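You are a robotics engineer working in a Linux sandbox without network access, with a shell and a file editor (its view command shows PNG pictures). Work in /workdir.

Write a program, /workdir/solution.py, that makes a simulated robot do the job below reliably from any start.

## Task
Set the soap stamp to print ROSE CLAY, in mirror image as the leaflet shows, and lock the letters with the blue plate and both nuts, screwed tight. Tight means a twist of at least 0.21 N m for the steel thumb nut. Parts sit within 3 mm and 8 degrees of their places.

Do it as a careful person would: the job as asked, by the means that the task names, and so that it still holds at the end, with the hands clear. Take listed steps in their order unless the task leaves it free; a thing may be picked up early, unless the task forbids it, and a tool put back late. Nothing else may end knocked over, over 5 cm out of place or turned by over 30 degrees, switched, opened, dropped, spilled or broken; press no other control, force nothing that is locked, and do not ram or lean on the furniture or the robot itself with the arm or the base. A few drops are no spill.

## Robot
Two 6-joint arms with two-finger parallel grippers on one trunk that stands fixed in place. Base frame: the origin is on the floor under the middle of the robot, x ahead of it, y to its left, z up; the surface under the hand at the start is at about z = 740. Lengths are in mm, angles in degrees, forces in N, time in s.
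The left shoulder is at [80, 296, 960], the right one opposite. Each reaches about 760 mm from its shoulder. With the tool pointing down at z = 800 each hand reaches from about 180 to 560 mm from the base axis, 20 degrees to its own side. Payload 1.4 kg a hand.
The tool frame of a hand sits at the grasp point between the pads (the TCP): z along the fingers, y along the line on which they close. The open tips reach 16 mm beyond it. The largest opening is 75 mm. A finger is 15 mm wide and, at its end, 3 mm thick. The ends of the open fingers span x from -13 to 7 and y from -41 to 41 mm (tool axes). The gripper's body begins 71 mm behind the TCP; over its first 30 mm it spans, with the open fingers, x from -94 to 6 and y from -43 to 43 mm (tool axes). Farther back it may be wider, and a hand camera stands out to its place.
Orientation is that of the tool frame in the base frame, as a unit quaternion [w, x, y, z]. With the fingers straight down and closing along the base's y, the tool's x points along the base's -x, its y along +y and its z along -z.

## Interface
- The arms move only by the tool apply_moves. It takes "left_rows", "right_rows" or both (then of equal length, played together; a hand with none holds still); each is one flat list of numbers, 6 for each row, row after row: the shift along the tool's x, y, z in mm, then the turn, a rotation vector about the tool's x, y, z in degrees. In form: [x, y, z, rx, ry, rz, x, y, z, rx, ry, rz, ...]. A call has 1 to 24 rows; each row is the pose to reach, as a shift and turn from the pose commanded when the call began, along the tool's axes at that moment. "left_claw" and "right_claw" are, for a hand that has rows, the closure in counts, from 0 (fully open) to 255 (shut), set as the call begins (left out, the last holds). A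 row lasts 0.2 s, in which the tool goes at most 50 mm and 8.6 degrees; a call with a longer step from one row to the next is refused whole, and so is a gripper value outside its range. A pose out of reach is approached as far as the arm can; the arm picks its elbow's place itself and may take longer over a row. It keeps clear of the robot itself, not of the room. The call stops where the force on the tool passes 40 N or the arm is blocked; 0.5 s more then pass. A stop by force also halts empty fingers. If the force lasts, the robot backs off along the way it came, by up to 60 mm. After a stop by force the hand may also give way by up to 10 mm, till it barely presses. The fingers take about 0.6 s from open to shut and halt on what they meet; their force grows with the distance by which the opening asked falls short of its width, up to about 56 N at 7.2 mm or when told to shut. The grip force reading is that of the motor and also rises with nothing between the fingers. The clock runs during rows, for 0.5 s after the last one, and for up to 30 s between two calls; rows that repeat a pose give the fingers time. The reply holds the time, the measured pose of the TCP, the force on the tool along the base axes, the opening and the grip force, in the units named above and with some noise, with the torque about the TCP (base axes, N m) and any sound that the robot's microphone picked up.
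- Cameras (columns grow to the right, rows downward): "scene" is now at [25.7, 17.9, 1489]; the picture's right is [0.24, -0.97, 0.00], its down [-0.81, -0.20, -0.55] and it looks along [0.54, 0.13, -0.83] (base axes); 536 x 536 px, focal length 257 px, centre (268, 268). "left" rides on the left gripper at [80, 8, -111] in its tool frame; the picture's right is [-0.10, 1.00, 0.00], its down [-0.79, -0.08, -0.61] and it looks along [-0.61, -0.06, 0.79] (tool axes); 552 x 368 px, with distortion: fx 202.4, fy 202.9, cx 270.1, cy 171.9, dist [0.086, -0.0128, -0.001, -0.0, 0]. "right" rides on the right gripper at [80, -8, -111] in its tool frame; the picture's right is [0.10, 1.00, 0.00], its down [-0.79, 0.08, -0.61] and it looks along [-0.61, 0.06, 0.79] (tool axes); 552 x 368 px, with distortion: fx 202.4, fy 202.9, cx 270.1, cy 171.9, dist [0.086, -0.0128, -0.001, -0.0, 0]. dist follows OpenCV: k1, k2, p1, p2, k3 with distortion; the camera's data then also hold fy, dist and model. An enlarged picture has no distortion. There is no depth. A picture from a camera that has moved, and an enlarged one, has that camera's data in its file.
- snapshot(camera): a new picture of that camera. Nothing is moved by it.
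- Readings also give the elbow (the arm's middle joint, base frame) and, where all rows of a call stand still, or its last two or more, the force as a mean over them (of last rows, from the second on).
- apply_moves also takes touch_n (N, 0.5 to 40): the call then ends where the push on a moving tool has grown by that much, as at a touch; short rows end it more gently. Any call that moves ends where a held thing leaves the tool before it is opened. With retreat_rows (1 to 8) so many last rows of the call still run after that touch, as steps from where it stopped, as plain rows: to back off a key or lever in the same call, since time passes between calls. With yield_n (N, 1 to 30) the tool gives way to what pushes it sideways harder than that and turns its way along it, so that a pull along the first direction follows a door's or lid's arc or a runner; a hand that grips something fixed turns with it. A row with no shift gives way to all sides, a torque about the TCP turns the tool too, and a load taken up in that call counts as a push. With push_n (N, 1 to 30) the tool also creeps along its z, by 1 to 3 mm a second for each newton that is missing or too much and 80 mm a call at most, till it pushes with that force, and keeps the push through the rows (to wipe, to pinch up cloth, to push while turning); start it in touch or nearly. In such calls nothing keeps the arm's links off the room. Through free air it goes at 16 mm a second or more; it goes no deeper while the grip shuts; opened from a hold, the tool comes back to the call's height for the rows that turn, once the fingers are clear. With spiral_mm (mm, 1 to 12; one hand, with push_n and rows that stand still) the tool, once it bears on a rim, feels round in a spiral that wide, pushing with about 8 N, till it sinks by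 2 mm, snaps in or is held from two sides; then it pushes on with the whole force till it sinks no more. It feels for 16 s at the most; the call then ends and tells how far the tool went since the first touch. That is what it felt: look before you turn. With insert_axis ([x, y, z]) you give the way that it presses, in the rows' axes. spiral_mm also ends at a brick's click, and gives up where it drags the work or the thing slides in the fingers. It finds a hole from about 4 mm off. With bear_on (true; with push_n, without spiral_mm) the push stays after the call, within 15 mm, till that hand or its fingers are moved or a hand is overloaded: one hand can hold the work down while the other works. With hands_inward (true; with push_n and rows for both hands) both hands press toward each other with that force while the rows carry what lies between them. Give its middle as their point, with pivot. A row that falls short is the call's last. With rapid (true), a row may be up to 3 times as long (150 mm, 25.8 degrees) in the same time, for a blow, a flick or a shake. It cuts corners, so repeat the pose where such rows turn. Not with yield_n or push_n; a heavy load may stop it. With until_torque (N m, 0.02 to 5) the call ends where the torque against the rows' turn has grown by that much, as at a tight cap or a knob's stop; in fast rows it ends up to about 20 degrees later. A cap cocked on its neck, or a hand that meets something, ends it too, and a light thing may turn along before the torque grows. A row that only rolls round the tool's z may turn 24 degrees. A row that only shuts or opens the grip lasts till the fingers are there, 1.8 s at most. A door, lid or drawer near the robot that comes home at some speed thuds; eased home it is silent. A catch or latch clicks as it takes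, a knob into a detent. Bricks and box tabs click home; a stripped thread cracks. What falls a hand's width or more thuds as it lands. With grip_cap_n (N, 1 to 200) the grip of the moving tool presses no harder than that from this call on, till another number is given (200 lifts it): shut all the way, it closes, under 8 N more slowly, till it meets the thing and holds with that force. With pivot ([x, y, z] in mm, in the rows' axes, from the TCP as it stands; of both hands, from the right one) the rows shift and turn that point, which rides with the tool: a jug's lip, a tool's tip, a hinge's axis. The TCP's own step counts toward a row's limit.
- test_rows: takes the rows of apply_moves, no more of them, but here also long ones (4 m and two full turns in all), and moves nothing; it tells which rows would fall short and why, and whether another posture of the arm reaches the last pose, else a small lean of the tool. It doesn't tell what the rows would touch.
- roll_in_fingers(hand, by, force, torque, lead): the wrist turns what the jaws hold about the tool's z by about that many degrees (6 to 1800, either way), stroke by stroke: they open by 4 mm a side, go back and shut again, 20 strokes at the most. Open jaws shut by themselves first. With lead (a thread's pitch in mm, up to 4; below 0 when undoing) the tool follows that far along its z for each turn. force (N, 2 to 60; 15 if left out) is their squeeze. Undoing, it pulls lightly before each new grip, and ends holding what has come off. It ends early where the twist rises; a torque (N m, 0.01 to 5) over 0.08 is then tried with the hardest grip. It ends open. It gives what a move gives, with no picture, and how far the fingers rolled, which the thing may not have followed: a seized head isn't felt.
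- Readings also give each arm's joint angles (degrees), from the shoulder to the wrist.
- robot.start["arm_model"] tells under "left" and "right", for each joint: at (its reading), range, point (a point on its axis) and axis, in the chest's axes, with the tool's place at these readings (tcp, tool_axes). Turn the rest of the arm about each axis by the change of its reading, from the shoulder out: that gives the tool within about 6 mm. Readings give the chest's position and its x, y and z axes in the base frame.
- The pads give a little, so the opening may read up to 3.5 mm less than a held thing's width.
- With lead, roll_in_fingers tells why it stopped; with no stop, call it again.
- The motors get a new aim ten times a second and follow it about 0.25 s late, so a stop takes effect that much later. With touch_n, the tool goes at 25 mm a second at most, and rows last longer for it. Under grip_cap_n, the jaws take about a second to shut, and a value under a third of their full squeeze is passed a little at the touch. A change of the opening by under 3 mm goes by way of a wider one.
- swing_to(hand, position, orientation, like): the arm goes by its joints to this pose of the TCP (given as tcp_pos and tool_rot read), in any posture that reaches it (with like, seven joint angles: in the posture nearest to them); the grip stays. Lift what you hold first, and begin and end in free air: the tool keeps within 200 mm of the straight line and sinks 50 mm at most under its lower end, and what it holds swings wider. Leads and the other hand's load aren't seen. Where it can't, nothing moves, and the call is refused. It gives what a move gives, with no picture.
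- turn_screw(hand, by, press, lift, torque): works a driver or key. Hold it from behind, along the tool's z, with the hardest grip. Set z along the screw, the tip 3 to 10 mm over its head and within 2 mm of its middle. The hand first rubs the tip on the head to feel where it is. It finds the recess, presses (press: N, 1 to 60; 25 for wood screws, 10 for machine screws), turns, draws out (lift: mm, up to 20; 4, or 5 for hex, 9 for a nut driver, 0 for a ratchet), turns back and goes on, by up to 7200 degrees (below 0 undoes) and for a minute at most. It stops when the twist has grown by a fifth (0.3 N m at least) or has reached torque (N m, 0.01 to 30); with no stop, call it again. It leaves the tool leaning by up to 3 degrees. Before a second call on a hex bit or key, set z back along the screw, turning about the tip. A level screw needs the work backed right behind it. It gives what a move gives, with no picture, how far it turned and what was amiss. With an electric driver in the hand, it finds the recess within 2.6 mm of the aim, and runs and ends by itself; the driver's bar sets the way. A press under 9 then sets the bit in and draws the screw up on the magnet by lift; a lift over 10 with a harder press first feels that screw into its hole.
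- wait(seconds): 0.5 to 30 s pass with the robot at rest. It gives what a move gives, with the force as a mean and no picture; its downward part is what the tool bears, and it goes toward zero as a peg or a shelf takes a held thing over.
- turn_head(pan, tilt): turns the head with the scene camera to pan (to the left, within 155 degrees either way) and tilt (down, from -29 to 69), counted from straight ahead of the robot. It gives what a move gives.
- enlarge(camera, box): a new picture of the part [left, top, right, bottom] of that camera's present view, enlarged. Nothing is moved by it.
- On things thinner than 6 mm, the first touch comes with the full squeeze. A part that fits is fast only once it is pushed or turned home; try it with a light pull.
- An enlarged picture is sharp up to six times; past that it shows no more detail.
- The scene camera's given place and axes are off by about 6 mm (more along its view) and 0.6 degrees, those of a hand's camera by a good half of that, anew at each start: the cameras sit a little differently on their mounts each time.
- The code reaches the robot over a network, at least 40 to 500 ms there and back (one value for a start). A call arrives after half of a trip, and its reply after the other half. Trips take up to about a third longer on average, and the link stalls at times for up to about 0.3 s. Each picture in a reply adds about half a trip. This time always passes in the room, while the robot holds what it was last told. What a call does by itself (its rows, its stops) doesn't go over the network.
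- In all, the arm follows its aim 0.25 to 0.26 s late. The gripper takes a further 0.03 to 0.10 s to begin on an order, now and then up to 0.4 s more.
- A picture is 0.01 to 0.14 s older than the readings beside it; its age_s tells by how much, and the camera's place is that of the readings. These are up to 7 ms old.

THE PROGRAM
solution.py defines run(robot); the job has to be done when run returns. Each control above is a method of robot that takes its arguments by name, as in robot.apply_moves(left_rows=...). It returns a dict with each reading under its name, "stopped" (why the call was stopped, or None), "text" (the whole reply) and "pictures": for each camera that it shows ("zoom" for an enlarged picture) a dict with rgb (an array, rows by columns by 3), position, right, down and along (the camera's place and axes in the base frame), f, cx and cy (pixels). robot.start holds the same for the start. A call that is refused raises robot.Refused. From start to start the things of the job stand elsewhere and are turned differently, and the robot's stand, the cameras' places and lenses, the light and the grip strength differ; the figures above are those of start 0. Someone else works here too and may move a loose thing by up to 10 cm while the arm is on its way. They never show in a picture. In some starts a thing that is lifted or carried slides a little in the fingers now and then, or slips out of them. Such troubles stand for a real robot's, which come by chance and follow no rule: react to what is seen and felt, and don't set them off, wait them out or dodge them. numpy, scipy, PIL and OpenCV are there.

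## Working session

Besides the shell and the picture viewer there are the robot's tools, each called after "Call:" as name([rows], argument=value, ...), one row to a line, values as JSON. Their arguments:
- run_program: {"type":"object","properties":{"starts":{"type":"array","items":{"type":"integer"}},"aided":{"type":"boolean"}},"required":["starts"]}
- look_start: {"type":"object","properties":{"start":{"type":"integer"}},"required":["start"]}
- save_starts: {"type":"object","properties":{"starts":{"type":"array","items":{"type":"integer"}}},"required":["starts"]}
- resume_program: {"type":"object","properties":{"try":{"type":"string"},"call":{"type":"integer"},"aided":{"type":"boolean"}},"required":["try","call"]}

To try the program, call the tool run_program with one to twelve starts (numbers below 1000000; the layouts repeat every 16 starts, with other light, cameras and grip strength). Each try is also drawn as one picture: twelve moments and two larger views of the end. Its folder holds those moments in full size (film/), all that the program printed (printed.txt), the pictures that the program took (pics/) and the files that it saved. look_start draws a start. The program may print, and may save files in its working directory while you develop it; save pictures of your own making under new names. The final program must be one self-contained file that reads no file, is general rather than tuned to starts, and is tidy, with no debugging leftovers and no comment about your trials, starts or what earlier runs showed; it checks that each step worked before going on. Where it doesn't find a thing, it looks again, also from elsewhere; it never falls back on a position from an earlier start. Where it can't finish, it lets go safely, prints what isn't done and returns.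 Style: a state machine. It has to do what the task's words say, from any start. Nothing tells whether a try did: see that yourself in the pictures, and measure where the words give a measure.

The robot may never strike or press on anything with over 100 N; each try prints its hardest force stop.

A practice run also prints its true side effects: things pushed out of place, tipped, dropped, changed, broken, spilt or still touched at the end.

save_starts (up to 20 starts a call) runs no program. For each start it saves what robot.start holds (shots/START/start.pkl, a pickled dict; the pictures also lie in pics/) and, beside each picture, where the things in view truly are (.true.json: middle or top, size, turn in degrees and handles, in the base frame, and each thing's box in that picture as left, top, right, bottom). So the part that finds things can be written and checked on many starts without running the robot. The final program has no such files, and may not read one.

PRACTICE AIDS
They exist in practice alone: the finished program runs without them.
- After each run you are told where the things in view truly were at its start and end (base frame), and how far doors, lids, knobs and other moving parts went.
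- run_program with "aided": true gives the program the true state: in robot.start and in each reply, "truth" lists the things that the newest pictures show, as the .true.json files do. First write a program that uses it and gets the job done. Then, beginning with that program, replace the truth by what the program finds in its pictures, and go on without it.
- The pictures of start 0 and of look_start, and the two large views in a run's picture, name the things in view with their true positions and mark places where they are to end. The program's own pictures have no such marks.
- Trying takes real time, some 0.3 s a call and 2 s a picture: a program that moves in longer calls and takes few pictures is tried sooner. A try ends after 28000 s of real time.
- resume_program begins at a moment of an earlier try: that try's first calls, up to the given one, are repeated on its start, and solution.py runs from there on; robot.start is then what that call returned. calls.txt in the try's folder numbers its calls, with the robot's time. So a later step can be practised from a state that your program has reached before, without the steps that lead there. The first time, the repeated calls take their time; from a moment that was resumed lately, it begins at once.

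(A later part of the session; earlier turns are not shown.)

```bash
cd /workdir && cat src/h_job.py
```

```text
# ---------------------------------------------------------------- the job

TRAVEL_HEIGHT, LOOK_HEIGHT = 852.0, 790.0
PARKING = ((250, 480, 960), (150, 560, 960), (330, 560, 1020))
TIGHT_TORQUE, NUT_GRIP, NUT_OPENING, MOST_TROUBLES = 0.3, 30, 42, 5


class Job:
    """The state machine. Each state is a method that checks its own outcome and returns the next state;
    a Trouble leads to recover, and from there to a new survey of the table."""

    def __init__(self, robot):
        self.link = Link(robot)
        self.arms = [Arm(self.link, name) for name in ('left', 'right')]
        self.parts, self.tight, self.setbacks = {}, set(), []
        self.arm = self.part = self.move = self.way = self.drag_plan = self.hold = None
        self.troubles = self.vain_surveys = 0
        self.surveyed = False
        self.attempts = collections.Counter()

    def run(self):
        state = self.survey
        while state:
            say('STATE', state.__name__, self.part and self.part.name)  # DEV
            try:
                state = state()
            except (Trouble, self.link.robot.Refused) as trouble:
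                print(f'{state.__name__}: {trouble}')
                self.troubles += 1
                state = None if state == self.give_up else self.recover if self.troubles < MOST_TROUBLES else self.give_up

    # ------------------------------------------------------------ what is known

    @property
    def H(self):
        return self.parts['holder'].T

    def undone(self):
        """The names of the parts that are not yet in their places, in the order of the job."""
        def done(part):
            return part is not None and part.seat is not None and (part.kind != 'nut' or part.seat[0, 3] in self.tight)
        return [name for name in (*WORDS, 'plate', *NUTS) if not done(self.parts.get(name))]

    def planner(self, holder=None, keep_free=()):
        return Planner(self.arms, self.part, list(self.parts.values()), self.H if holder is None else holder,
                       self.setbacks, keep_free)

    def seat(self, seat):
        self.part.seat, self.part.T, self.hold = seat, self.H @ seat, None

    # ------------------------------------------------------------ looking

    def locate(self, part, reach, shape=None, points=None):
        """A picture from the hand and the part's fit in it, looked for within this reach of its known place."""
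        arm, shape = self.arm, SHAPES[shape or part.kind]
        sight = part.place - (arm.tool @ arm.mount)[:3, 3]
        view = arm.look(part.corners if points is None else carry(part.T, points), 3 + reach * arm.lens[0] / norm(sight))
        if self.hold is not None:
            cover_up(view, Part('held', self.part.kind, arm.tool @ self.hold))
        pixels = reach * view.f / norm(sight)
        guesses = [shift(*(unit(sight) * reach * deep)) @ part.T @ turn(Z, reach * turned * (part.kind != 'nut'))
                   for deep in (0, -.5, .5) for turned in (0, -.2, .2)]
        found = search_edges(view, shape, guesses, pixels, max(1.5, pixels / 25))
        if not found:
            return view, Fit(part.T, 0.0, 0, np.zeros((6, 6)))
        for other in self.parts.values():
            on_it = part.kind == 'holder' and other.seat is not None
            before_it = norm(other.place - view.camera[:3, 3]) < norm(sight) and other.corners[:, 2].max() > part.place[2] + 3
            if other is not part and other.kind != 'plate' * on_it and (on_it or before_it) \
                    and not (other is self.part and self.hold is not None):
                cover_up(view, Part('other', other.kind, found[0][1] @ inv(part.T) @ other.T))
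        spread = [reach] * 3 + [4, 4, .01 if part.kind == 'nut' else 4]
        fits = [fit_edges([view], shape, T, spread, prior=part.T) for _, T, _ in found[:4]]
        return view, max(fits, key=lambda fit: fit.support * np.sqrt(fit.count))

    def sight(self, part, reaches=(15, 40), shape=None, points=None):
        """Look at a part from where the hand is, and put right its pose and the arm's errors."""
        arm = self.arm
        for reach in reaches:
            view, fit = self.locate(part, reach, shape, points)
            say('sight', part.name, reach, fit.support, fit.count, twist(inv(part.T) @ fit.T))  # DEV
            steep = unit(view.camera[:3, 3] - carry(fit.T, 30 * Z)) @ fit.T[:3, 2] > 0.55
            readable = part.kind == 'block' and part.upright and steep
            if fit.support > 0.5 and fit.count > 20 and (not readable or shows_letter(view, fit.T, part.name)):
                break
        else:
            raise Trouble(f'{part.name} is not where it was')
        if tilt_of(part.T) < 0.01:
            moved = norm(fit.T[:2, 3] - part.T[:2, 3]) - 8 if arm.errors.seen else 0.0
            across, height = max(moved, 2.0 if part.kind == 'holder' else 3.0), 5.0 if part.kind == 'plate' else 0.5
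            arm.learn(fit, part.T, [across, across, height, .3, .3, 99 if part.kind == 'nut' else across / 2])
            start, view.camera = arm.tool @ arm.mount @ inv(view.camera) @ fit.T, arm.tool @ arm.mount
            fit = fit_edges([view], SHAPES[shape or part.kind], start, [2, 2, height / 2, .1, .1, .01 if part.kind == 'nut' else 2],
                            prior=levelled(start, part.place[2]), reaches=(4, 2.5, 2))
            fit.T = levelled(fit.T, fit.T[2, 3] if part.kind == 'plate' else part.place[2])
            say('   refit', fit.support, twist(inv(part.T) @ fit.T), 'errors', arm.errors.at(arm.reading), true_note(self, part, fit.T))  # DEV
        part.T = fit.T
        for other in self.parts.values():
            if other.seat is not None:
                other.T = self.H @ other.seat
        return view

    def sight_holder(self, reaches=(8, 30)):
        covered = 'plate' in self.parts and self.parts['plate'].seat is not None
        return self.sight(self.parts['holder'], reaches, 'covered' if covered else 'holder',
                          None if covered else corners((-70, -38, HOLDER_TOP), (70, 38, HOLDER_TOP)))

    def holding(self):
        return abs(self.arm.opening - GRIPS[self.part.kind].width) < (5.5 if self.part.kind == 'block' else 3)

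    def check_hold(self):
        """Make sure that the part is still in the jaws, and see how it sits there now."""
        arm, shape = self.arm, SHAPES[self.part.kind]
        if not self.holding():
            raise Trouble(f'{self.part.name} is not in the jaws')
        T, across = arm.tool @ self.hold, np.abs(self.hold[1, :3])
        view = arm.look(Part('held', self.part.kind, T).corners, 12)
        pad, axis = carry(arm.tool, PAD * Z), arm.tool[:3, 1]
        guesses = [about(pad, turn(axis, a)) @ T for a in (0, -6, 6, -14, 14)]
        found = search_edges(view, shape, guesses, 9 * view.f / norm(pad - view.camera[:3, 3]), 2.0)
        spread = np.r_[4 - 3.3 * across, 1 + 7 * across] * np.r_[np.ones(5), .01 if self.part.kind == 'nut' else 1]
        fits = [fit_edges([view], shape, start, spread, prior=T) for start in [T] + [f[1] for f in found[:2]]]
        fit = max(fits, key=lambda fit: fit.support + 0.03 * (fit is fits[0]))
        say('held', self.part.name, fit.support, fit.count, twist(inv(T) @ fit.T), 'open', arm.opening)  # DEV
        if fit.support > 0.35:
            self.hold = inv(arm.tool) @ fit.T

    # ------------------------------------------------------------ the arms

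    def park(self, arm, station=0):
        if arm.parked_at != station:
            x, y, z = PARKING[station]
            empty = arm is not self.arm or self.hold is None
            arm.travel(shift(x, y * arm.side, z) @ downward(0), TRAVEL_HEIGHT + 30, rest=1, opening=75 if empty else None)
            arm.parked_at = station
            if empty and not arm.fingers_found:
                arm.find_fingers()

    def use(self, arm):
        """Clear the way for this arm; the first time, let it take its bearings from a large part."""
        for other in self.arms:
            if other is not arm and other.parked_at is None:
                self.park(other)
        self.arm, self.surveyed = arm, False
        if not arm.errors.seen:
            marks = [part for part in self.parts.values()
                     if part.kind == 'holder' or (part.kind == 'plate' and part.seat is None)]
            mark = min(marks, key=lambda part: distance(arm.side, part.place) - 60 * (part.kind == 'holder'))
            out = (mark.place - (60, 300 * arm.side, 0)) * (1, 1, 0)
            above = mark.place - unit(out) * max(15.0, norm(out) - 520)
            arm.travel(shift(*above[:2], 865) @ downward(np.degrees(np.arctan2(out[1], out[0])), 20), TRAVEL_HEIGHT + 20)
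            self.sight_holder((45,)) if mark.kind == 'holder' else self.sight(mark, (45,))

    def release(self, opening, height):
        self.arm.slacken()
        self.arm.rise(height, opening)
        self.hold = None

    # ------------------------------------------------------------ states

    def survey(self):
        for arm in self.arms:
            self.park(arm, self.vain_surveys % len(PARKING))
        view, held = overview(self.link), None if self.hold is None else self.part.name
        for arm in self.arms:
            view.hide(carry(arm.tool, corners((-105, -45, -170), (100, 45, 45))))
        found = take_stock(view, self.parts, held)
        say('SURVEY', stock_note(self, found))  # DEV
        if held:
            found[held] = self.part
        missing = [name for name in ('holder', *WORDS, 'plate', *NUTS) if name not in found]
        self.vain_surveys = self.vain_surveys + 1 if missing else 0
        if 'holder' in found:
            self.parts, self.surveyed = found, True
        if missing:
            print('not seen:', ', '.join(missing))
        if not missing or (self.vain_surveys > len(PARKING) and 'holder' in found and self.undone()[0] in found):
            return self.decide
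        return self.survey if self.vain_surveys <= len(PARKING) else self.give_up

    def decide(self):
        """Choose the next step, and the arm and the grasp for it."""
        undone = self.undone()
        if not undone:
            return None if self.surveyed else self.survey
        if self.hold is not None:
            return self.choose_move([Move(0.0, self.arm, Grasp(0.0, None, self.hold, self.move.grasp.opening), None)])
        if undone[0] not in self.parts or (undone[0] == 'plate' and not self.attempts['plate'] and not self.surveyed):
            return self.survey
        if overreach(self.H, WORK_REACH) > 0:
            return self.choose_drag([self.parts[name] for name in undone if name in self.parts])
        self.part = self.parts[undone[0]]
        if self.part.kind == 'block' and 'plate' not in undone:
            raise Trouble('the plate is on, but a letter is not in its pocket')
        if self.part.seat is not None:
            return self.tighten
        return self.choose_move(self.planner().picks())

    def choose_drag(self, movable):
        drag = self.drag_plan = plan_drag(self.arms, self.parts['holder'], list(self.parts.values()), movable)
        if drag is None:
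            raise Trouble('the holder is out of reach and cannot be drawn nearer')
        if not drag.blockers:
            return self.drag
        self.part = drag.blockers[0]
        planner = self.planner(drag.poses[-1], [carry(T, SOLIDS['holder'][0]) for T in drag.poses])
        return self.start_move(planner.by_the_table(planner.picks()))

    def choose_move(self, picks):
        planner = self.planner()
        its_turn = self.part.name == self.undone()[0] and overreach(self.H, WORK_REACH) <= 0
        return self.start_move(planner.best(picks) if its_turn else planner.by_the_table(picks))

    def start_move(self, move):
        self.attempts[self.part.name] += 1
        if move.arm is None or self.attempts[self.part.name] > 6:
            raise Trouble(f'no way found to move {self.part.name}')
        say('MOVE', self.part.name, move.arm.name, move.cost, 'tilt', tilt_in(move.grasp.hold), None if move.spot is None else twist(move.spot))  # DEV
        self.move = move
        return self.pick if self.hold is None else self.deliver

    def pick(self):
        part, (_, arm, grasp, _), before = self.part, self.move, self.part.T
        self.use(arm)
        if part.T is not before:
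            return self.decide
        hover = shift(z=max(LOOK_HEIGHT, part.corners[:, 2].max() + 15) - lowest(grasp.tool)) @ grasp.tool
        arm.travel(arm.raised(grasp.tool, min(hover[2, 3], grasp.tool[2, 3] + 48)), TRAVEL_HEIGHT, opening=grasp.opening)
        self.sight(part)
        tool = part.T @ inv(before) @ grasp.tool
        if norm(twist(inv(before) @ part.T)) > 8 or norm(tool[:2, 3] - arm.tool[:2, 3]) > 14:
            return self.decide
        if arm.descend(tool) > 5:
            raise Trouble(f'the hand does not get down to {part.name}')
        hold = inv(untwist(twist(inv(tool) @ arm.tool) * (1, 0, 1, 0, 1, 0))) @ grasp.hold
        arm.rise(TRAVEL_HEIGHT, 0, grip_cap_n=200)
        self.hold = hold
        if not self.holding():
            raise Trouble(f'the jaws have missed {part.name}')
        return self.deliver

    def deliver(self):
        """Go on with the part in the jaws, to the table or to the holder."""
        if self.move.spot is not None:
            return self.set_down
        self.way = self.planner().way(self.arm, self.hold)
        if self.way.cost == np.inf:
            return self.decide
        return {'block': self.set_letter, 'plate': self.set_plate, 'nut': self.start_nut}[self.part.kind]

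    def set_down(self):
        arm, part, spot = self.arm, self.part, self.move.spot
        self.use(arm)
        arm.travel(arm.raised(standing(self.hold, spot), standing(self.hold, spot)[2, 3] + 40), TRAVEL_HEIGHT)
        self.check_hold()
        tool = standing(self.hold, spot)
        if tool is None:
            return self.decide
        if arm.descend(shift(z=max(-1.0, TABLE - 1 - lowest(tool))) @ tool, tolerance=3) > 6:
            raise Trouble(f'{part.name} does not get down to the table')
        part.T = levelled(arm.tool @ inv(tool) @ spot, TABLE)
        self.release(self.move.grasp.opening, arm.aim[2, 3] + 45)
        self.sight(part)
        return self.decide

    def first_pose(self):
        return self.H @ self.way.steps[0].pose @ inv(self.hold)

    def go_in(self, aside):
        """Look at the part and at the holder from a little aside, then follow the way; the part's pose from its seat."""
        arm = self.arm
        self.use(arm)
        for _ in range(3):
            arm.travel(self.H @ shift(*aside) @ inv(self.H) @ self.first_pose(), TRAVEL_HEIGHT + 10)
            self.check_hold()
            before = self.H
            self.sight_holder((12, 40))
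            if norm(twist(inv(before) @ self.H)) < 10:
                break
        arm.descend(self.first_pose(), tolerance=99)
        if self.part.kind != 'plate':
            self.sight_holder()
        say('   hover', hover_note(self))  # DEV
        lag = shift(*arm.lag * (.5, .5, 0))
        arm.play([pressing(arm.side, lag @ arm.reading_for(self.H @ P @ inv(self.hold)), self.H[:3, :3] @ force)
                  for P, force in self.way.steps[1:]])
        say('SUNK', twist(self.off_seat()))  # DEV
        return self.off_seat()

    def off_seat(self):
        return inv(self.H @ self.way.seat) @ self.arm.tool @ self.hold

    def back_out(self):
        """The part has not gone in: lift it out, to try another way."""
        self.setbacks.append((self.arm, self.first_pose()))
        self.arm.slacken()
        self.arm.rise(self.arm.reading[2, 3] + 35)
        return self.decide

    def set_letter(self):
        arm, part, off = self.arm, self.part, self.go_in((0, 0, 22))
        if off[2, 3] > 6 or not self.holding():
            return self.back_out
        self.release(22, arm.reading[2, 3] + 50)
        self.seat(self.way.seat)
        if not shows_letter(self.sight_holder(), part.T, part.name, slack=2, least=0.45):
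            raise Trouble(f'{part.name} is not seen in its pocket')
        return self.decide

    def set_plate(self):
        low_side = np.sign(self.way.steps[0].pose[1, 2])
        if self.go_in((0, -60 * low_side, 20))[2, 3] > 5 or not self.holding():
            return self.back_out
        self.release(72, self.arm.reading[2, 3] + 45)
        self.seat(self.way.seat)
        return self.press_plate

    def press_plate(self):
        """Rub the plate home over the feet of the studs, with the shut fingers between the rows of letters."""
        def tip(half, tilt):
            return self.H @ shift(z=HOLDER_TOP + PLATE_TOP) @ downward(half, tilt) @ shift(z=-15.5)

        _, arm, half, tilt = min(((strain(arm, tip(half, tilt)) + tilt / 20 + 2 * (arm is not self.arm), arm, half, tilt)
                                  for arm in self.arms for half in (0, 180) for tilt in (0, 10, 20, 30, 40)),
                                 key=lambda option: option[0])
        self.use(arm)
        arm.travel(arm.raised(tip(half, tilt), tip(half, tilt)[2, 3] + 30), arm.aim[2, 3], opening=0)
        self.sight_holder((12, 40))
        arm.descend(shift(z=5) @ tip(half, tilt), tolerance=3)
        rubs = [4.5 * np.sin(a) * way for way in (Y, X, X) for a in np.arange(1, 8) * 2 * np.pi / 7]
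        arm.play([pressing(arm.side, arm.reading_for(tip(half, tilt)), self.H[:3, :3] @ rub - 6 * Z)
                  for rub in [0 * X] * 2 + rubs + [0 * X]])
        say('PRESSED', twist(inv(tip(half, tilt)) @ arm.tool))  # DEV
        arm.slacken()
        arm.rise(arm.reading[2, 3] + 50)
        view = self.sight_holder()
        say('   plate height', plate_height(view, self.H))  # DEV
        return self.decide

    def start_nut(self):
        """A nut that has caught on its thread does not come up with a light pull."""
        arm = self.arm
        self.go_in((0, 0, 14))
        low = arm.reading
        arm.play([pressing(arm.side, low, 7 * Z)] * 4)
        say('PULL', arm.reading[2, 3] - low[2, 3], twist(self.off_seat()))  # DEV
        if arm.reading[2, 3] - low[2, 3] > 3.5 or not self.holding():
            return self.back_out
        arm.play([low] * 2)
        self.release(NUT_OPENING, arm.aim[2, 3] + 35)
        self.seat(self.way.seat)
        return self.tighten

    def tighten(self):
        """Turn the nut down stroke by stroke until it takes the torque."""
        part, options = self.part, []
        for arm, tilt in itertools.product(self.arms, (0, 10, 20, 30)):
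            hold = inv(shift(z=14) @ downward(0, tilt) @ shift(z=-PAD))
            start, sweep = stroke(arm, part.place, hold)
            options.append((sweep - abs(tilt - 8) - 30 * (arm is not self.arm), arm, hold, start, sweep))
        _, arm, hold, start, sweep = max(options, key=lambda option: option[0])
        if sweep < 60:
            raise Trouble('the nut is out of reach')
        self.use(arm)

        def at(angle, up=0.0):
            return flat(*carry(self.H, part.seat[:3, 3] + up * Z), start - angle) @ inv(hold)

        arm.travel(at(0, 35), TRAVEL_HEIGHT, opening=NUT_OPENING)
        self.sight_holder((12, 40))
        if arm.descend(at(0), tolerance=3) > 6:
            raise Trouble('the hand does not get down round the nut')
        angles = np.linspace(0, sweep, int(np.ceil(sweep / 20)) + 1)
        for count in range(int(3000 / sweep)):
            aims = [arm.reading_for(at(a)) for a in angles]
            reply = arm.play([aims[0]] * 4 + aims[1:], 0, rapid=True, grip_cap_n=NUT_GRIP, until_torque=TIGHT_TORQUE)
            say('STROKE', count, arm.read('wrist_torque'), twist(inv(self.H @ part.seat) @ arm.tool @ hold))  # DEV
            if abs(arm.opening - GRIPS['nut'].width) > 3:
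                raise Trouble('the jaws have lost the nut')
            if reply['stopped'] and self.takes_torque():
                self.release(NUT_OPENING, arm.aim[2, 3] + 45)
                return self.check_nut
            self.tight.clear()
            turned = (start - yaw_of(arm.aim @ hold) + 30) % 360 - 30
            back = [aim for aim, a in zip(aims, angles) if a < turned - 2][::-1] or aims[:1]
            arm.play([arm.aim] * 2 + back + aims[:1], NUT_OPENING, rapid=True)
        raise Trouble('the nut does not get tight')

    def takes_torque(self):
        """Twist a little further with the hardest grip, and tell whether the nut stands against it."""
        arm, axis = self.arm, self.part.place
        for aim in [about(axis, turn(Z, -angle)) @ arm.reading for angle in (4.5, 7, 9.5)]:
            arm.play([arm.aim] * 2 + [aim] * 3, 0, grip_cap_n=200)
            say('TWIST', arm.read('wrist_torque'))  # DEV
            if arm.read('wrist_torque')[2] > 0.4:
                return True
        return False

    def check_nut(self):
        """A tight nut has to be down on the plate."""
        view = self.sight_holder()
        view.free[:] = 1
        T = seated_nut(view, self.H, self.part.seat)
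        if T is None or T[2, 3] > self.part.place[2] + 3.5:
            raise Trouble('the nut is not seen down on the plate')
        self.tight.add(self.part.seat[0, 3])
        return self.decide

    def drag(self):
        """Draw the holder nearer by one of its studs."""
        holder, (_, arm, tools, _, _) = self.parts['holder'], self.drag_plan
        before = holder.T
        self.use(arm)
        if holder.T is not before:
            return self.decide
        self.attempts['holder'] += 1
        if self.attempts['holder'] > 10:
            raise Trouble('the holder does not come nearer')
        arm.travel(arm.raised(tools[0], tools[0][2, 3] + 32), TRAVEL_HEIGHT, opening=30)
        self.sight_holder((15, 40))
        if norm(twist(inv(before) @ holder.T)) > 8:
            return self.decide
        tools = [holder.T @ inv(before) @ tool for tool in tools]
        if arm.descend(tools[0]) > 5:
            raise Trouble('the hand does not get down to the stud')
        arm.play([arm.aim] * 3, 0, grip_cap_n=200)
        goals, pull = [arm.reading_for(tool) for tool in tools], 10 * unit(tools[-1][:3, 3] - tools[0][:3, 3])
        for stage in [goals[i:i + 4] for i in range(0, len(goals), 4)] + [goals[-1:]] * 2:
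            if not 3 < arm.opening < 11:
                raise Trouble('the jaws have lost the stud')
            arm.play([pressing(arm.side, goal, pull - 2 * Z) for goal in stage + stage[-1:]])
            short = (stage[-1][:3, 3] - arm.reading[:3, 3]) * (1, 1, 0)
            say('DRAG', pull, short, twist(arm.reading @ inv(stage[-1]))[3:], arm.reading[2, 3] - stage[-1][2, 3])  # DEV
            if stage[-1] is goals[-1] and norm(short) < 8:
                break
            pull = pull + 0.16 * short
            pull *= min(1.0, 22 / norm(pull))
        arm.play([arm.reading] * 2)
        self.release(30, TRAVEL_HEIGHT)
        return self.survey

    def recover(self):
        """Get the hand clear, keeping only what it still holds well, and look at the table anew."""
        arm = self.arm
        if arm is not None and arm.parked_at is None:
            self.setbacks.append((arm, arm.tool))
            if self.hold is not None and not self.holding():
                self.hold = None
            arm.slacken()
            arm.rise(TRAVEL_HEIGHT, min(75, arm.opening + 10) if self.hold is None else None)
        return self.survey

    def give_up(self):
        """Put down what is held, get the hands clear and tell what is left to do."""
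        print('not done:', ', '.join(self.undone()))
        if self.hold is not None:
            self.move = self.planner().by_the_table([Move(0.0, self.arm, Grasp(0.0, None, self.hold, 50), None)])
            if self.move.arm:
                self.set_down()
        for arm in self.arms:
            self.park(arm)


def run(robot):
    Job(robot).run()
```

```bash
cd /workdir && cat src/f_plan.py
```

```text
# ---------------------------------------------------------------- things and the room round them

SOLIDS = {'holder': [corners((-92, -38, 0), (92, 38, HOLDER_TOP + 2))]
          + [corners((x - 4, -4, 0), (x + 4, 4, STUD_TOP)) for x in (STUD_X, -STUD_X)],
          'rest': [corners((x - 6, -36, 0), (x + 6, 36, REST_TOP)) for x in (50, -50)],
          'block': [corners((-7, -9, 0), (7, 9, LETTER_TOP))],
          'plate': [corners((-88, -29, 0), (88, 29, PLATE_TOP))],
          'nut': [corners((-13, -13, 0), (13, 13, NUT_TOP))]}


class Part:
    """A thing on the table. Once it is in its place on the holder, seat is its pose there."""

    def __init__(self, name, kind, T, seat=None):
        self.name, self.kind, self.T, self.seat = name, kind, T, seat

    @property
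    def solids(self):
        return [carry(self.T, solid) for solid in SOLIDS[self.kind]]

    @property
    def corners(self):
        return np.vstack(self.solids)

    @property
    def place(self):
        return self.T[:3, 3]

    @property
    def upright(self):
        return tilt_of(self.T) < 25


class Obstacles:
    """Solids, each taken as an upright box that reaches down to the table."""

    def __init__(self, solids):
        boxes = [cv2.minAreaRect(np.float32(solid[:, :2])) for solid in solids]
        self.middles, self.halves = (np.array([box[i] for box in boxes]).reshape(-1, 2) / (i + 1) for i in (0, 1))
        self.axes = np.array([turn(Z, box[2])[:2, :2] for box in boxes]).reshape(-1, 2, 2)
        self.tops = np.array([solid[:, 2].max() for solid in solids])

    def gaps(self, points):
        """How near each box comes to each point."""
        local = (points[None, :, :2] - self.middles[:, None]) @ self.axes
        return np.maximum((np.abs(local) - self.halves[:, None]).max(2), points[:, 2] - self.tops[:, None])

    def clearance(self, points, floor=0.0):
        return self.gaps(points)[self.tops > floor + 3].min(initial=99.0)


def grid(low, high, pitch):
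    sides = [np.linspace(a, b, int(np.ceil(abs(b - a) / pitch)) + 1) for a, b in zip(low, high)]
    return np.array(list(itertools.product(*sides)))


@functools.lru_cache
def hand_points(opening):
    """Points on the fingers, the gripper's body and the camera, in the tool's frame."""
    depths, backs, widths = np.array(FINGER[::-1]).T
    points = [grid((-105, -43, -71), (6, 43, -71), 15), grid((-105, -43, -101), (-105, 43, -71), 15),
              grid((68, -32, -123), (92, 32, -99), 13)]
    for z, side in itertools.product((16, 11, 5, -2, -11, -22, -34, -46, -58), (1, -1)):
        inner, outer = opening / 2, opening / 2 + np.interp(z, depths, widths)
        points.append(grid((np.interp(z, depths, backs), side * inner, z), (7, side * outer, z), 12))
    return np.vstack(points)


def about(point, R):
    return shift(*point) @ R @ shift(*-np.asarray(point, float))


# ---------------------------------------------------------------- ways to hold a part

PAD = 11.0
Grip = collections.namedtuple('Grip', 'width openings heights offsets twists tilt')
GRIPS = {'block': Grip(13.3, (36, 24), (23.5, 21), (0,), (0, 12, -12, 24, -24), 18),
         'nut': Grip(28.2, (50, 40), (11, 9), (0,), (0,), 10),
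         'plate': Grip(57.5, (75,), (3, 3), (0, 25, -25, 68, -68), (0, 9, -9, 18, -18), 10)}
TILTS = (-32, -15, 0, 10, 20, 30, 40, 48, 56)
Grasp = collections.namedtuple('Grasp', 'cost tool hold opening')


def lowest(tool, opening=30):
    return carry(tool, hand_points(opening))[:, 2].min()


def grasps(part):
    """Ways to take a part: the tool's pose, and the part's pose in the tool once the jaws have squared it."""
    grip, T = GRIPS[part.kind], part.T
    floor = part.corners[:, 2].min() + (-0.5 if part.kind == 'plate' else 1.5)
    turns = {'block': range(0, 360, 90), 'plate': (0, 180), 'nut': range(0, 360, 20)}[part.kind]
    for quarter, offset, tilt in itertools.product(turns, grip.offsets, TILTS):
        across, point = T[:3, :3] @ turn(Z, quarter)[:3, 1], carry(T, (offset, 0, grip.heights[not part.upright]))
        if abs(across[2]) > 0.35 or (part.upright and tilt < 0):
            continue
        tool = shift(*point) @ downward(np.degrees(np.arctan2(-across[0], across[1])), tilt) @ shift(z=-PAD)
        raised = max(0.0, floor - lowest(tool))
        if raised > 7:
            continue
        tool = shift(z=raised) @ tool
        squared = about(point, turn(np.cross(across, tool[:3, 1]), np.degrees(1))) @ T
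        hold = inv(tool) @ squared @ turn(Z, quarter if part.kind == 'nut' else 0)
        for twisted, opening in itertools.product(grip.twists, grip.openings):
            cost = (abs(tilt - grip.tilt) / 25 + (twisted / 16) ** 2 + abs(offset) / 40
                    + 1.5 * (opening != grip.openings[0]))
            yield Grasp(cost, about(point, turn(Z, twisted)) @ tool, hold, opening)


def tilt_in(hold):
    """The tool's tilt when the part that it holds stands upright."""
    return np.degrees(np.arctan2(-hold[0, 2], -hold[2, 2]))


def standing(hold, T):
    """The tool's pose that stands the held part at this pose, or so near upright that it rights itself."""
    tool, lean = T @ inv(hold), np.clip(tilt_in(hold), -32, 52) - tilt_in(hold)
    if abs(lean) > 20:
        return None
    edge = T[:3, 3] - 8 * np.sign(lean) * np.cross(tool[:3, 1], Z)
    return about(edge, turn(tool[:3, 1], -lean)) @ tool


# ---------------------------------------------------------------- ways into the holder
# A way is a row of steps in the holder's frame, from where the part hovers to where it is pressed home.
# Each step is a pose of the part and the force with which it is to press there.

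Step = collections.namedtuple('Step', 'pose force')


def seats(part):
    if part.kind == 'nut':
        return [shift(x, 0, HOLDER_TOP + PLATE_TOP) for x in (STUD_X, -STUD_X)]
    if part.kind == 'plate':
        return [flat(0, 0, HOLDER_TOP, half) for half in (0, 180)]
    halves = (0, 180) if part.name in 'OS' else (0,)
    return [flat(*POCKETS[part.name], HOLDER_TOP - POCKET_DEPTH, half) for half in halves]


def block_way(seat, toward):
    """One corner of the foot dips into the pocket and is pushed into the pocket's corner; then the block
    is righted and sinks."""
    toward = np.array(toward)
    keys = [  # lean, shift toward that corner in x and y, height over the rim, sideways and downward force
        (1, 0, -7, 8, 0, 0), (1, -5.5, -7, 7, 0, 0), (1, -5.5, -7, 4, 0, 0), (1, -5.5, -7, 1, 0, 0),
        (1, -5.5, -7, -1, 0, 2), (1, -5.5, -7, -1.5, 0, 4), (1, -4, -5, -2, 0.5, 5), (1, -2, -2.5, -2.5, 1.2, 5),
        (1, 0, 0, -3, 2, 5), (1, 0, 0, -3.5, 3.3, 5), (1, 0, 0, -4, 4.5, 5), (1, 0, 0, -4, 4.5, 5),
        (.75, 0, 0, -4.5, 4.5, 6), (.5, 0, 0, -5, 4, 6), (.25, 0, 0, -6, 3.5, 7), (0, 0, 0, -7, 2.5, 7),
        (-.2, 0, 0, -8, 1, 8), (0, 0, 0, -10, -1, 7), (0, 0, 0, -11, 0, 6), (0, 0, 0, -11, 0, 6)]
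    return [Step(shift(*(seat[:2, 3] + toward * (x, y)), HOLDER_TOP + z)
                 @ about(np.r_[toward * (7, 9), 0], turn((-11 * toward[1], 13 * toward[0], 0), lean))
                 @ pose(axes=seat[:3, :3]), np.r_[push * toward, -down]) for lean, x, y, z, push, down in keys]


def plate_way(seat, side):
    """One long bar goes down beside a row of letters; the plate slides along until the row is in its window,
    is drawn against it, and is then levelled and stirred down over the studs."""
    keys = [(22, 4, z, 0, 0, down) for z, down in ((50, 0), (45, 0), (40, 0), (37, 2), (36, 4), (36, 4))]
    keys += [(22, 4, 36, 5 * np.sin(a), 0, 4) for a in np.radians(np.arange(20, 361, 20))]
    keys += [(22, 2, 35, 0, -1.5, 4), (22, 0, 34, 0, -3.5, 4), (22, 0, 34, 0, -3.5, 4)]
    keys += [(max(0, 22 - 2 * i), 0, min(34, 40 - 0.8 * i), 3.5 * np.sin(0.9 * i), -3.5 * np.cos(0.9 * i), 6)
             for i in range(1, 20)] + [(0, 0, 24, 0, 0, 6)] * 2
    return [Step(shift(0, side * y, z) @ about((0, side * 24.5, 0), turn(X, -side * roll)) @ pose(axes=seat[:3, :3]),
                 np.array([along, side * across, -down])) for roll, y, z, along, across, down in keys]


def nut_way(seat, start, sweep):
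    """The nut is set on the stud's end, stirred until it finds it, and turned."""
    keys = [(0, 6, 0, 0, 0), (0, 3, 0, 0, 0), (0, 0, 0, 0, 1), (0, -1, 0, 0, 4), (0, -1, 0, 0, 4)]
    keys += [(0, -1, r * np.cos(0.7 * i), r * np.sin(0.7 * i), 4) for i, r in enumerate(np.linspace(1.2, 3.5, 20))]
    keys += [(a, -1, 0, 0, 5) for a in np.linspace(0, sweep, int(sweep / 7.5) + 2)]
    return [Step(flat(*seat[:2, 3], STUD_TOP + z, start - a), np.array([x, y, -down])) for a, z, x, y, down in keys]


def distance(side, places):
    return norm(np.asarray(places)[..., :2] - (60, 300 * side))


def strain(arm, tool):
    """The cost of working at this pose: small where the joints have room, endless where they have not."""
    if joint_room(arm.side, tool) < -15:
        return np.inf
    reading = arm.reading_for(tool)
    out = 8 * unit((reading[:3, 3] - (60, 300 * arm.side, 0)) * (1, 1, 0))
    room = min(joint_room(arm.side, shift(*(out + up * Z)) @ reading) for up in (0, 25))
    return np.inf if room < 1.5 else max(0.0, 20 - room) ** 2 / 150


def stroke(arm, axis, hold):
    """The heading at which a stroke on a nut at this place begins, and how far it can turn."""
    outward = np.degrees(np.arctan2(axis[1] - 300 * arm.side, axis[0] - 60))
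    free = [a for a in range(0, 101, 20)
            if all(strain(arm, flat(*axis, outward + s * a) @ inv(hold)) < np.inf for s in (1, -1))]
    half = max((a for i, a in enumerate(free) if a == 20 * i), default=0)
    return outward + half, 2 * half


# ---------------------------------------------------------------- what to do with a part

Move = collections.namedtuple('Move', 'cost arm grasp spot')
Way = collections.namedtuple('Way', 'cost seat steps')
NOWHERE = Move(np.inf, None, None, None)


def cheapest(options, default=None):
    return min((option for option in options if option.cost < np.inf), key=lambda option: option.cost, default=default)


class Planner:
    """Plans for one part among the others. Tool poses at which something went wrong before cost more."""

    def __init__(self, arms, part, parts, holder, setbacks=(), keep_free=()):
        self.arms, self.part, self.H, self.setbacks, self.keep_free = arms, part, holder, setbacks, keep_free
        self.others = [other for other in parts if other is not part]
        self.obstacles = Obstacles([solid for other in self.others for solid in other.solids])
        self.known_ways = {}

    def shunned(self, arm, tool):
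        return 2.0 * sum(by is arm and norm(twist(inv(T) @ tool) / [30, 30, 30, 7, 7, 7]) < 1 for by, T in self.setbacks)

    def effort(self, arm, tool, opening, floor=TABLE):
        """The cost of having the open hand at this pose."""
        cost = strain(arm, tool)
        if cost < np.inf:
            gap = self.obstacles.clearance(carry(tool, hand_points(opening)), floor)
            cost += np.inf if gap < -2 else max(0.0, 10 - gap) ** 2 / 20 + self.shunned(arm, tool)
        return cost

    def ways(self, arm, hold):
        part, tilt = self.part, tilt_in(hold)
        taken = [other.seat[:3, 3] for other in self.others if other.seat is not None and other.kind == part.kind]
        if abs(hold[1, 1]) < 0.9 or not (5 if part.kind == 'block' else -8) < tilt < (43 if part.kind == 'plate' else 33):
            return
        for seat in seats(part):
            if part.kind == 'block':
                for toward in itertools.product((1, -1), repeat=2):
                    crowded = any(norm(place - seat[:3, 3] - 19 * toward[0] * X) < 1 for place in taken)
                    yield 4.0 * crowded, seat, block_way(seat, toward)
            elif part.kind == 'plate':
                yield from ((abs(tilt) / 20, seat, plate_way(seat, side)) for side in (1, -1))
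            elif not any(norm(place - seat[:3, 3]) < 1 for place in taken):
                start, sweep = stroke(arm, carry(self.H, seat[:3, 3] + 8 * Z), hold)
                if sweep >= 120:
                    yield (200 - sweep) / 40, seat, nut_way(seat, start - yaw_of(self.H), sweep)

    def way(self, arm, hold):
        """The best way for this arm to put the part in its place, held like that."""
        key = (arm.name,) + tuple(np.round(hold[:3].ravel(), 1))
        if key not in self.known_ways:
            options = []
            for cost, seat, steps in self.ways(arm, hold):
                first, last = (self.H @ step.pose @ inv(hold) for step in (steps[0], steps[-1]))
                options.append(Way(cost + max(strain(arm, first), strain(arm, last)) + self.shunned(arm, first), seat, steps))
            self.known_ways[key] = cheapest(options, Way(np.inf, None, None))
        return self.known_ways[key]

    def picks(self):
        """The best way for each arm to come by each hold."""
        best, floor = {}, self.part.corners[:, 2].min()
        for grasp, arm in itertools.product(list(grasps(self.part)), self.arms):
            key = (arm.name,) + tuple(np.round(grasp.hold[:3].ravel(), 1))
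            if grasp.cost < best.get(key, NOWHERE).cost:
                cost = grasp.cost + self.effort(arm, grasp.tool, grasp.opening, floor)
                best[key] = cheapest([best.get(key, NOWHERE), Move(cost, arm, grasp, None)], NOWHERE)
        return sorted((move for move in best.values() if move.arm), key=lambda move: move.cost)

    def direct(self, picks):
        return cheapest([move._replace(cost=move.cost + self.way(move.arm, move.grasp.hold).cost) for move in picks],
                        NOWHERE)

    def by_the_table(self, picks):
        """Where to stand the part so that it can then be taken to its place."""
        upright = Part(self.part.name, self.part.kind, shift(z=TABLE))
        finals = {(arm.name,) + tuple(np.round(grasp.hold[:3].ravel(), 1)):
                  Move(grasp.cost + self.way(arm, grasp.hold).cost, arm, grasp, None)
                  for grasp in reversed(list(grasps(upright))) for arm in self.arms}
        finals, picks = ([move for arm in self.arms for move in sorted(
            (m for m in moves if m.arm is arm and m.cost < np.inf), key=lambda m: m.cost)[:6]]
            for moves in (finals.values(), [m for m in picks if standing(m.grasp.hold, np.eye(4)) is not None]))
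        if not picks:
            return NOWHERE
        spots = grid((270, -420, TABLE), (540, 460, TABLE), 22)
        crowd = Obstacles([solid for other in self.others for solid in other.solids] + list(self.keep_free))
        room = crowd.gaps(spots - 99 * Z).min(0)
        awkward = sum(np.min([m.cost + (distance(m.arm.side, spots) - 420).clip(0) / 40 for m in moves], 0)
                      for moves in (picks, finals) if moves)
        awkward = awkward + (75 - room).clip(0) / 20 + (norm(spots - self.H[:3, 3]) + norm(spots - self.part.place)) / 500
        found = []
        for i in [i for i in awkward.argsort() if room[i] > 38][:60]:
            options = [self.through(flat(*spots[i], yaw), picks, finals, crowd) for yaw in range(0, 360, 30)]
            found += [move._replace(cost=move.cost + awkward[i] / 2) for move in options if move.arm]
            if len(found) > 12:
                break
        return cheapest(found, NOWHERE)

    def through(self, T, picks, finals, crowd):
        body = carry(T, grid(*SOLIDS[self.part.kind][0][[0, -2]], 10))
        if crowd.clearance(body - 99 * Z) < 22 or body[:, 0].min() < AREA[0, 0] + 45:
            return NOWHERE
        after = 0.0
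        if finals:
            after = min(m.cost + self.effort(m.arm, T @ inv(m.grasp.hold), m.grasp.opening) for m in finals)
        if after == np.inf:
            return NOWHERE
        headings = range(0, 360, 60) if self.part.kind == 'nut' else (0,)
        tools = [(m, T @ turn(Z, a), standing(m.grasp.hold, T @ turn(Z, a))) for m in picks for a in headings]
        return cheapest([m._replace(cost=m.cost + after + self.effort(m.arm, tool, m.grasp.opening), spot=spot)
                         for m, spot, tool in tools], NOWHERE)

    def best(self, picks):
        """Straight to its place where that goes well, else by way of a spot on the table."""
        direct = self.direct(picks)
        if direct.cost < 3.5:
            return direct
        detour = self.by_the_table(picks)
        return cheapest([direct, detour._replace(cost=detour.cost / 2 + 2.5)], NOWHERE)


# ---------------------------------------------------------------- bringing the holder within reach

Drag = collections.namedtuple('Drag', 'cost arm tools poses blockers')
TRAIL, WORK_REACH = 115.0, 500.0


def overreach(H, reach):
    """By how much the pockets and the studs lie farther from the shoulders than this, at the worst."""
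    pockets, studs = carry(H, corners((-29, -17, 0), (29, 17, 0))), carry(H, [(x, 0, 0) for x in (STUD_X, -STUD_X)])
    return max(min(distance(side, pockets).max() for side in (1, -1)),
               np.minimum(distance(1, studs), distance(-1, studs)).max()) - reach


def trailed(H, end, heading, length):
    """The holder's poses, 10 mm apart, while the stud at this end is drawn along a straight line."""
    stud, along, poses = carry(H, (end * STUD_X, 0, 0)), end * H[:3, 0], [H]
    step = 10 * turn(Z, heading)[:3, 0]
    for _ in range(int(length / 10)):
        stud, along = stud + step, unit(step + TRAIL * along)
        poses.append(flat(*(stud - STUD_X * along), np.degrees(np.arctan2(end * along[1], end * along[0]))))
    return poses


def plan_drag(arms, holder, parts, movable):
    """How to draw the holder nearer by a stud, and which of the movable parts are in the way."""
    loose = [part for part in parts if part is not holder and part.seat is None]
    points = [np.vstack([grid(*solid[[0, -2]], 12) for solid in SOLIDS[part.kind]]) for part in loose]
    owner = np.repeat(np.arange(len(loose)), [len(p) for p in points])
    points = np.vstack([carry(part.T, p) for part, p in zip(loose, points)] + [np.zeros((0, 3))])
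    options = []
    for end, heading in itertools.product((1, -1), range(0, 360, 12)):
        poses, blockers = trailed(holder.T, end, heading, 300), set()
        pushed = max(0.0, -end * holder.T[:3, 0] @ turn(Z, heading)[:3, 0])
        gaps = [(np.abs(carry(inv(P), points)[:, :2]) - (92, 38)).max(1) for P in poses]
        for i, P in enumerate(poses[1:], 1):
            blockers |= {loose[k] for k in owner[gaps[i] < np.minimum(gaps[0] - 0.5, 12 + 0.6 * i)]}
            if blockers - set(movable) or carry(P, SOLIDS['holder'][0])[:, 0].min() < AREA[0, 0] + 40 or pushed * i > 5:
                break
            handed = sum(min(distance(side, part.place) - 540, 1) > 0 or distance(side, P[:3, 3]) > WORK_REACH - 35
                         for part in movable for side in [max((1, -1), key=lambda s: -distance(s, part.place))])
            cost = (max(0.0, overreach(P, WORK_REACH - 25)) / 4 + max(0.0, overreach(P, WORK_REACH - 70)) / 50 + i / 12
                    + abs(wrap(yaw_of(P) - yaw_of(holder.T))) / 60 + 2 * pushed + len(blockers) + 0.4 * handed)
            if overreach(P, 0) < overreach(holder.T, 0) - 15:
                options.append((cost, end, poses[:i + 1], sorted(blockers, key=lambda part: part.name)))
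    for cost, end, poses, blockers in sorted(options, key=lambda option: option[0])[:200]:
        drags = []
        for arm, heading, tilt in itertools.product(arms, range(0, 360, 30), (10, 20, 30, 40)):
            hold = shift(end * STUD_X, 0, HOLDER_TOP + 8) @ downward(heading, tilt) @ shift(z=-PAD)
            tools = [P @ hold for P in poses]
            drags.append(Drag(tilt / 20 + max(strain(arm, tools[i]) for i in (0, len(tools) // 2, -1)), arm, tools,
                              poses, blockers))
        if cheapest(drags):
            return cheapest(drags)
    return None
```

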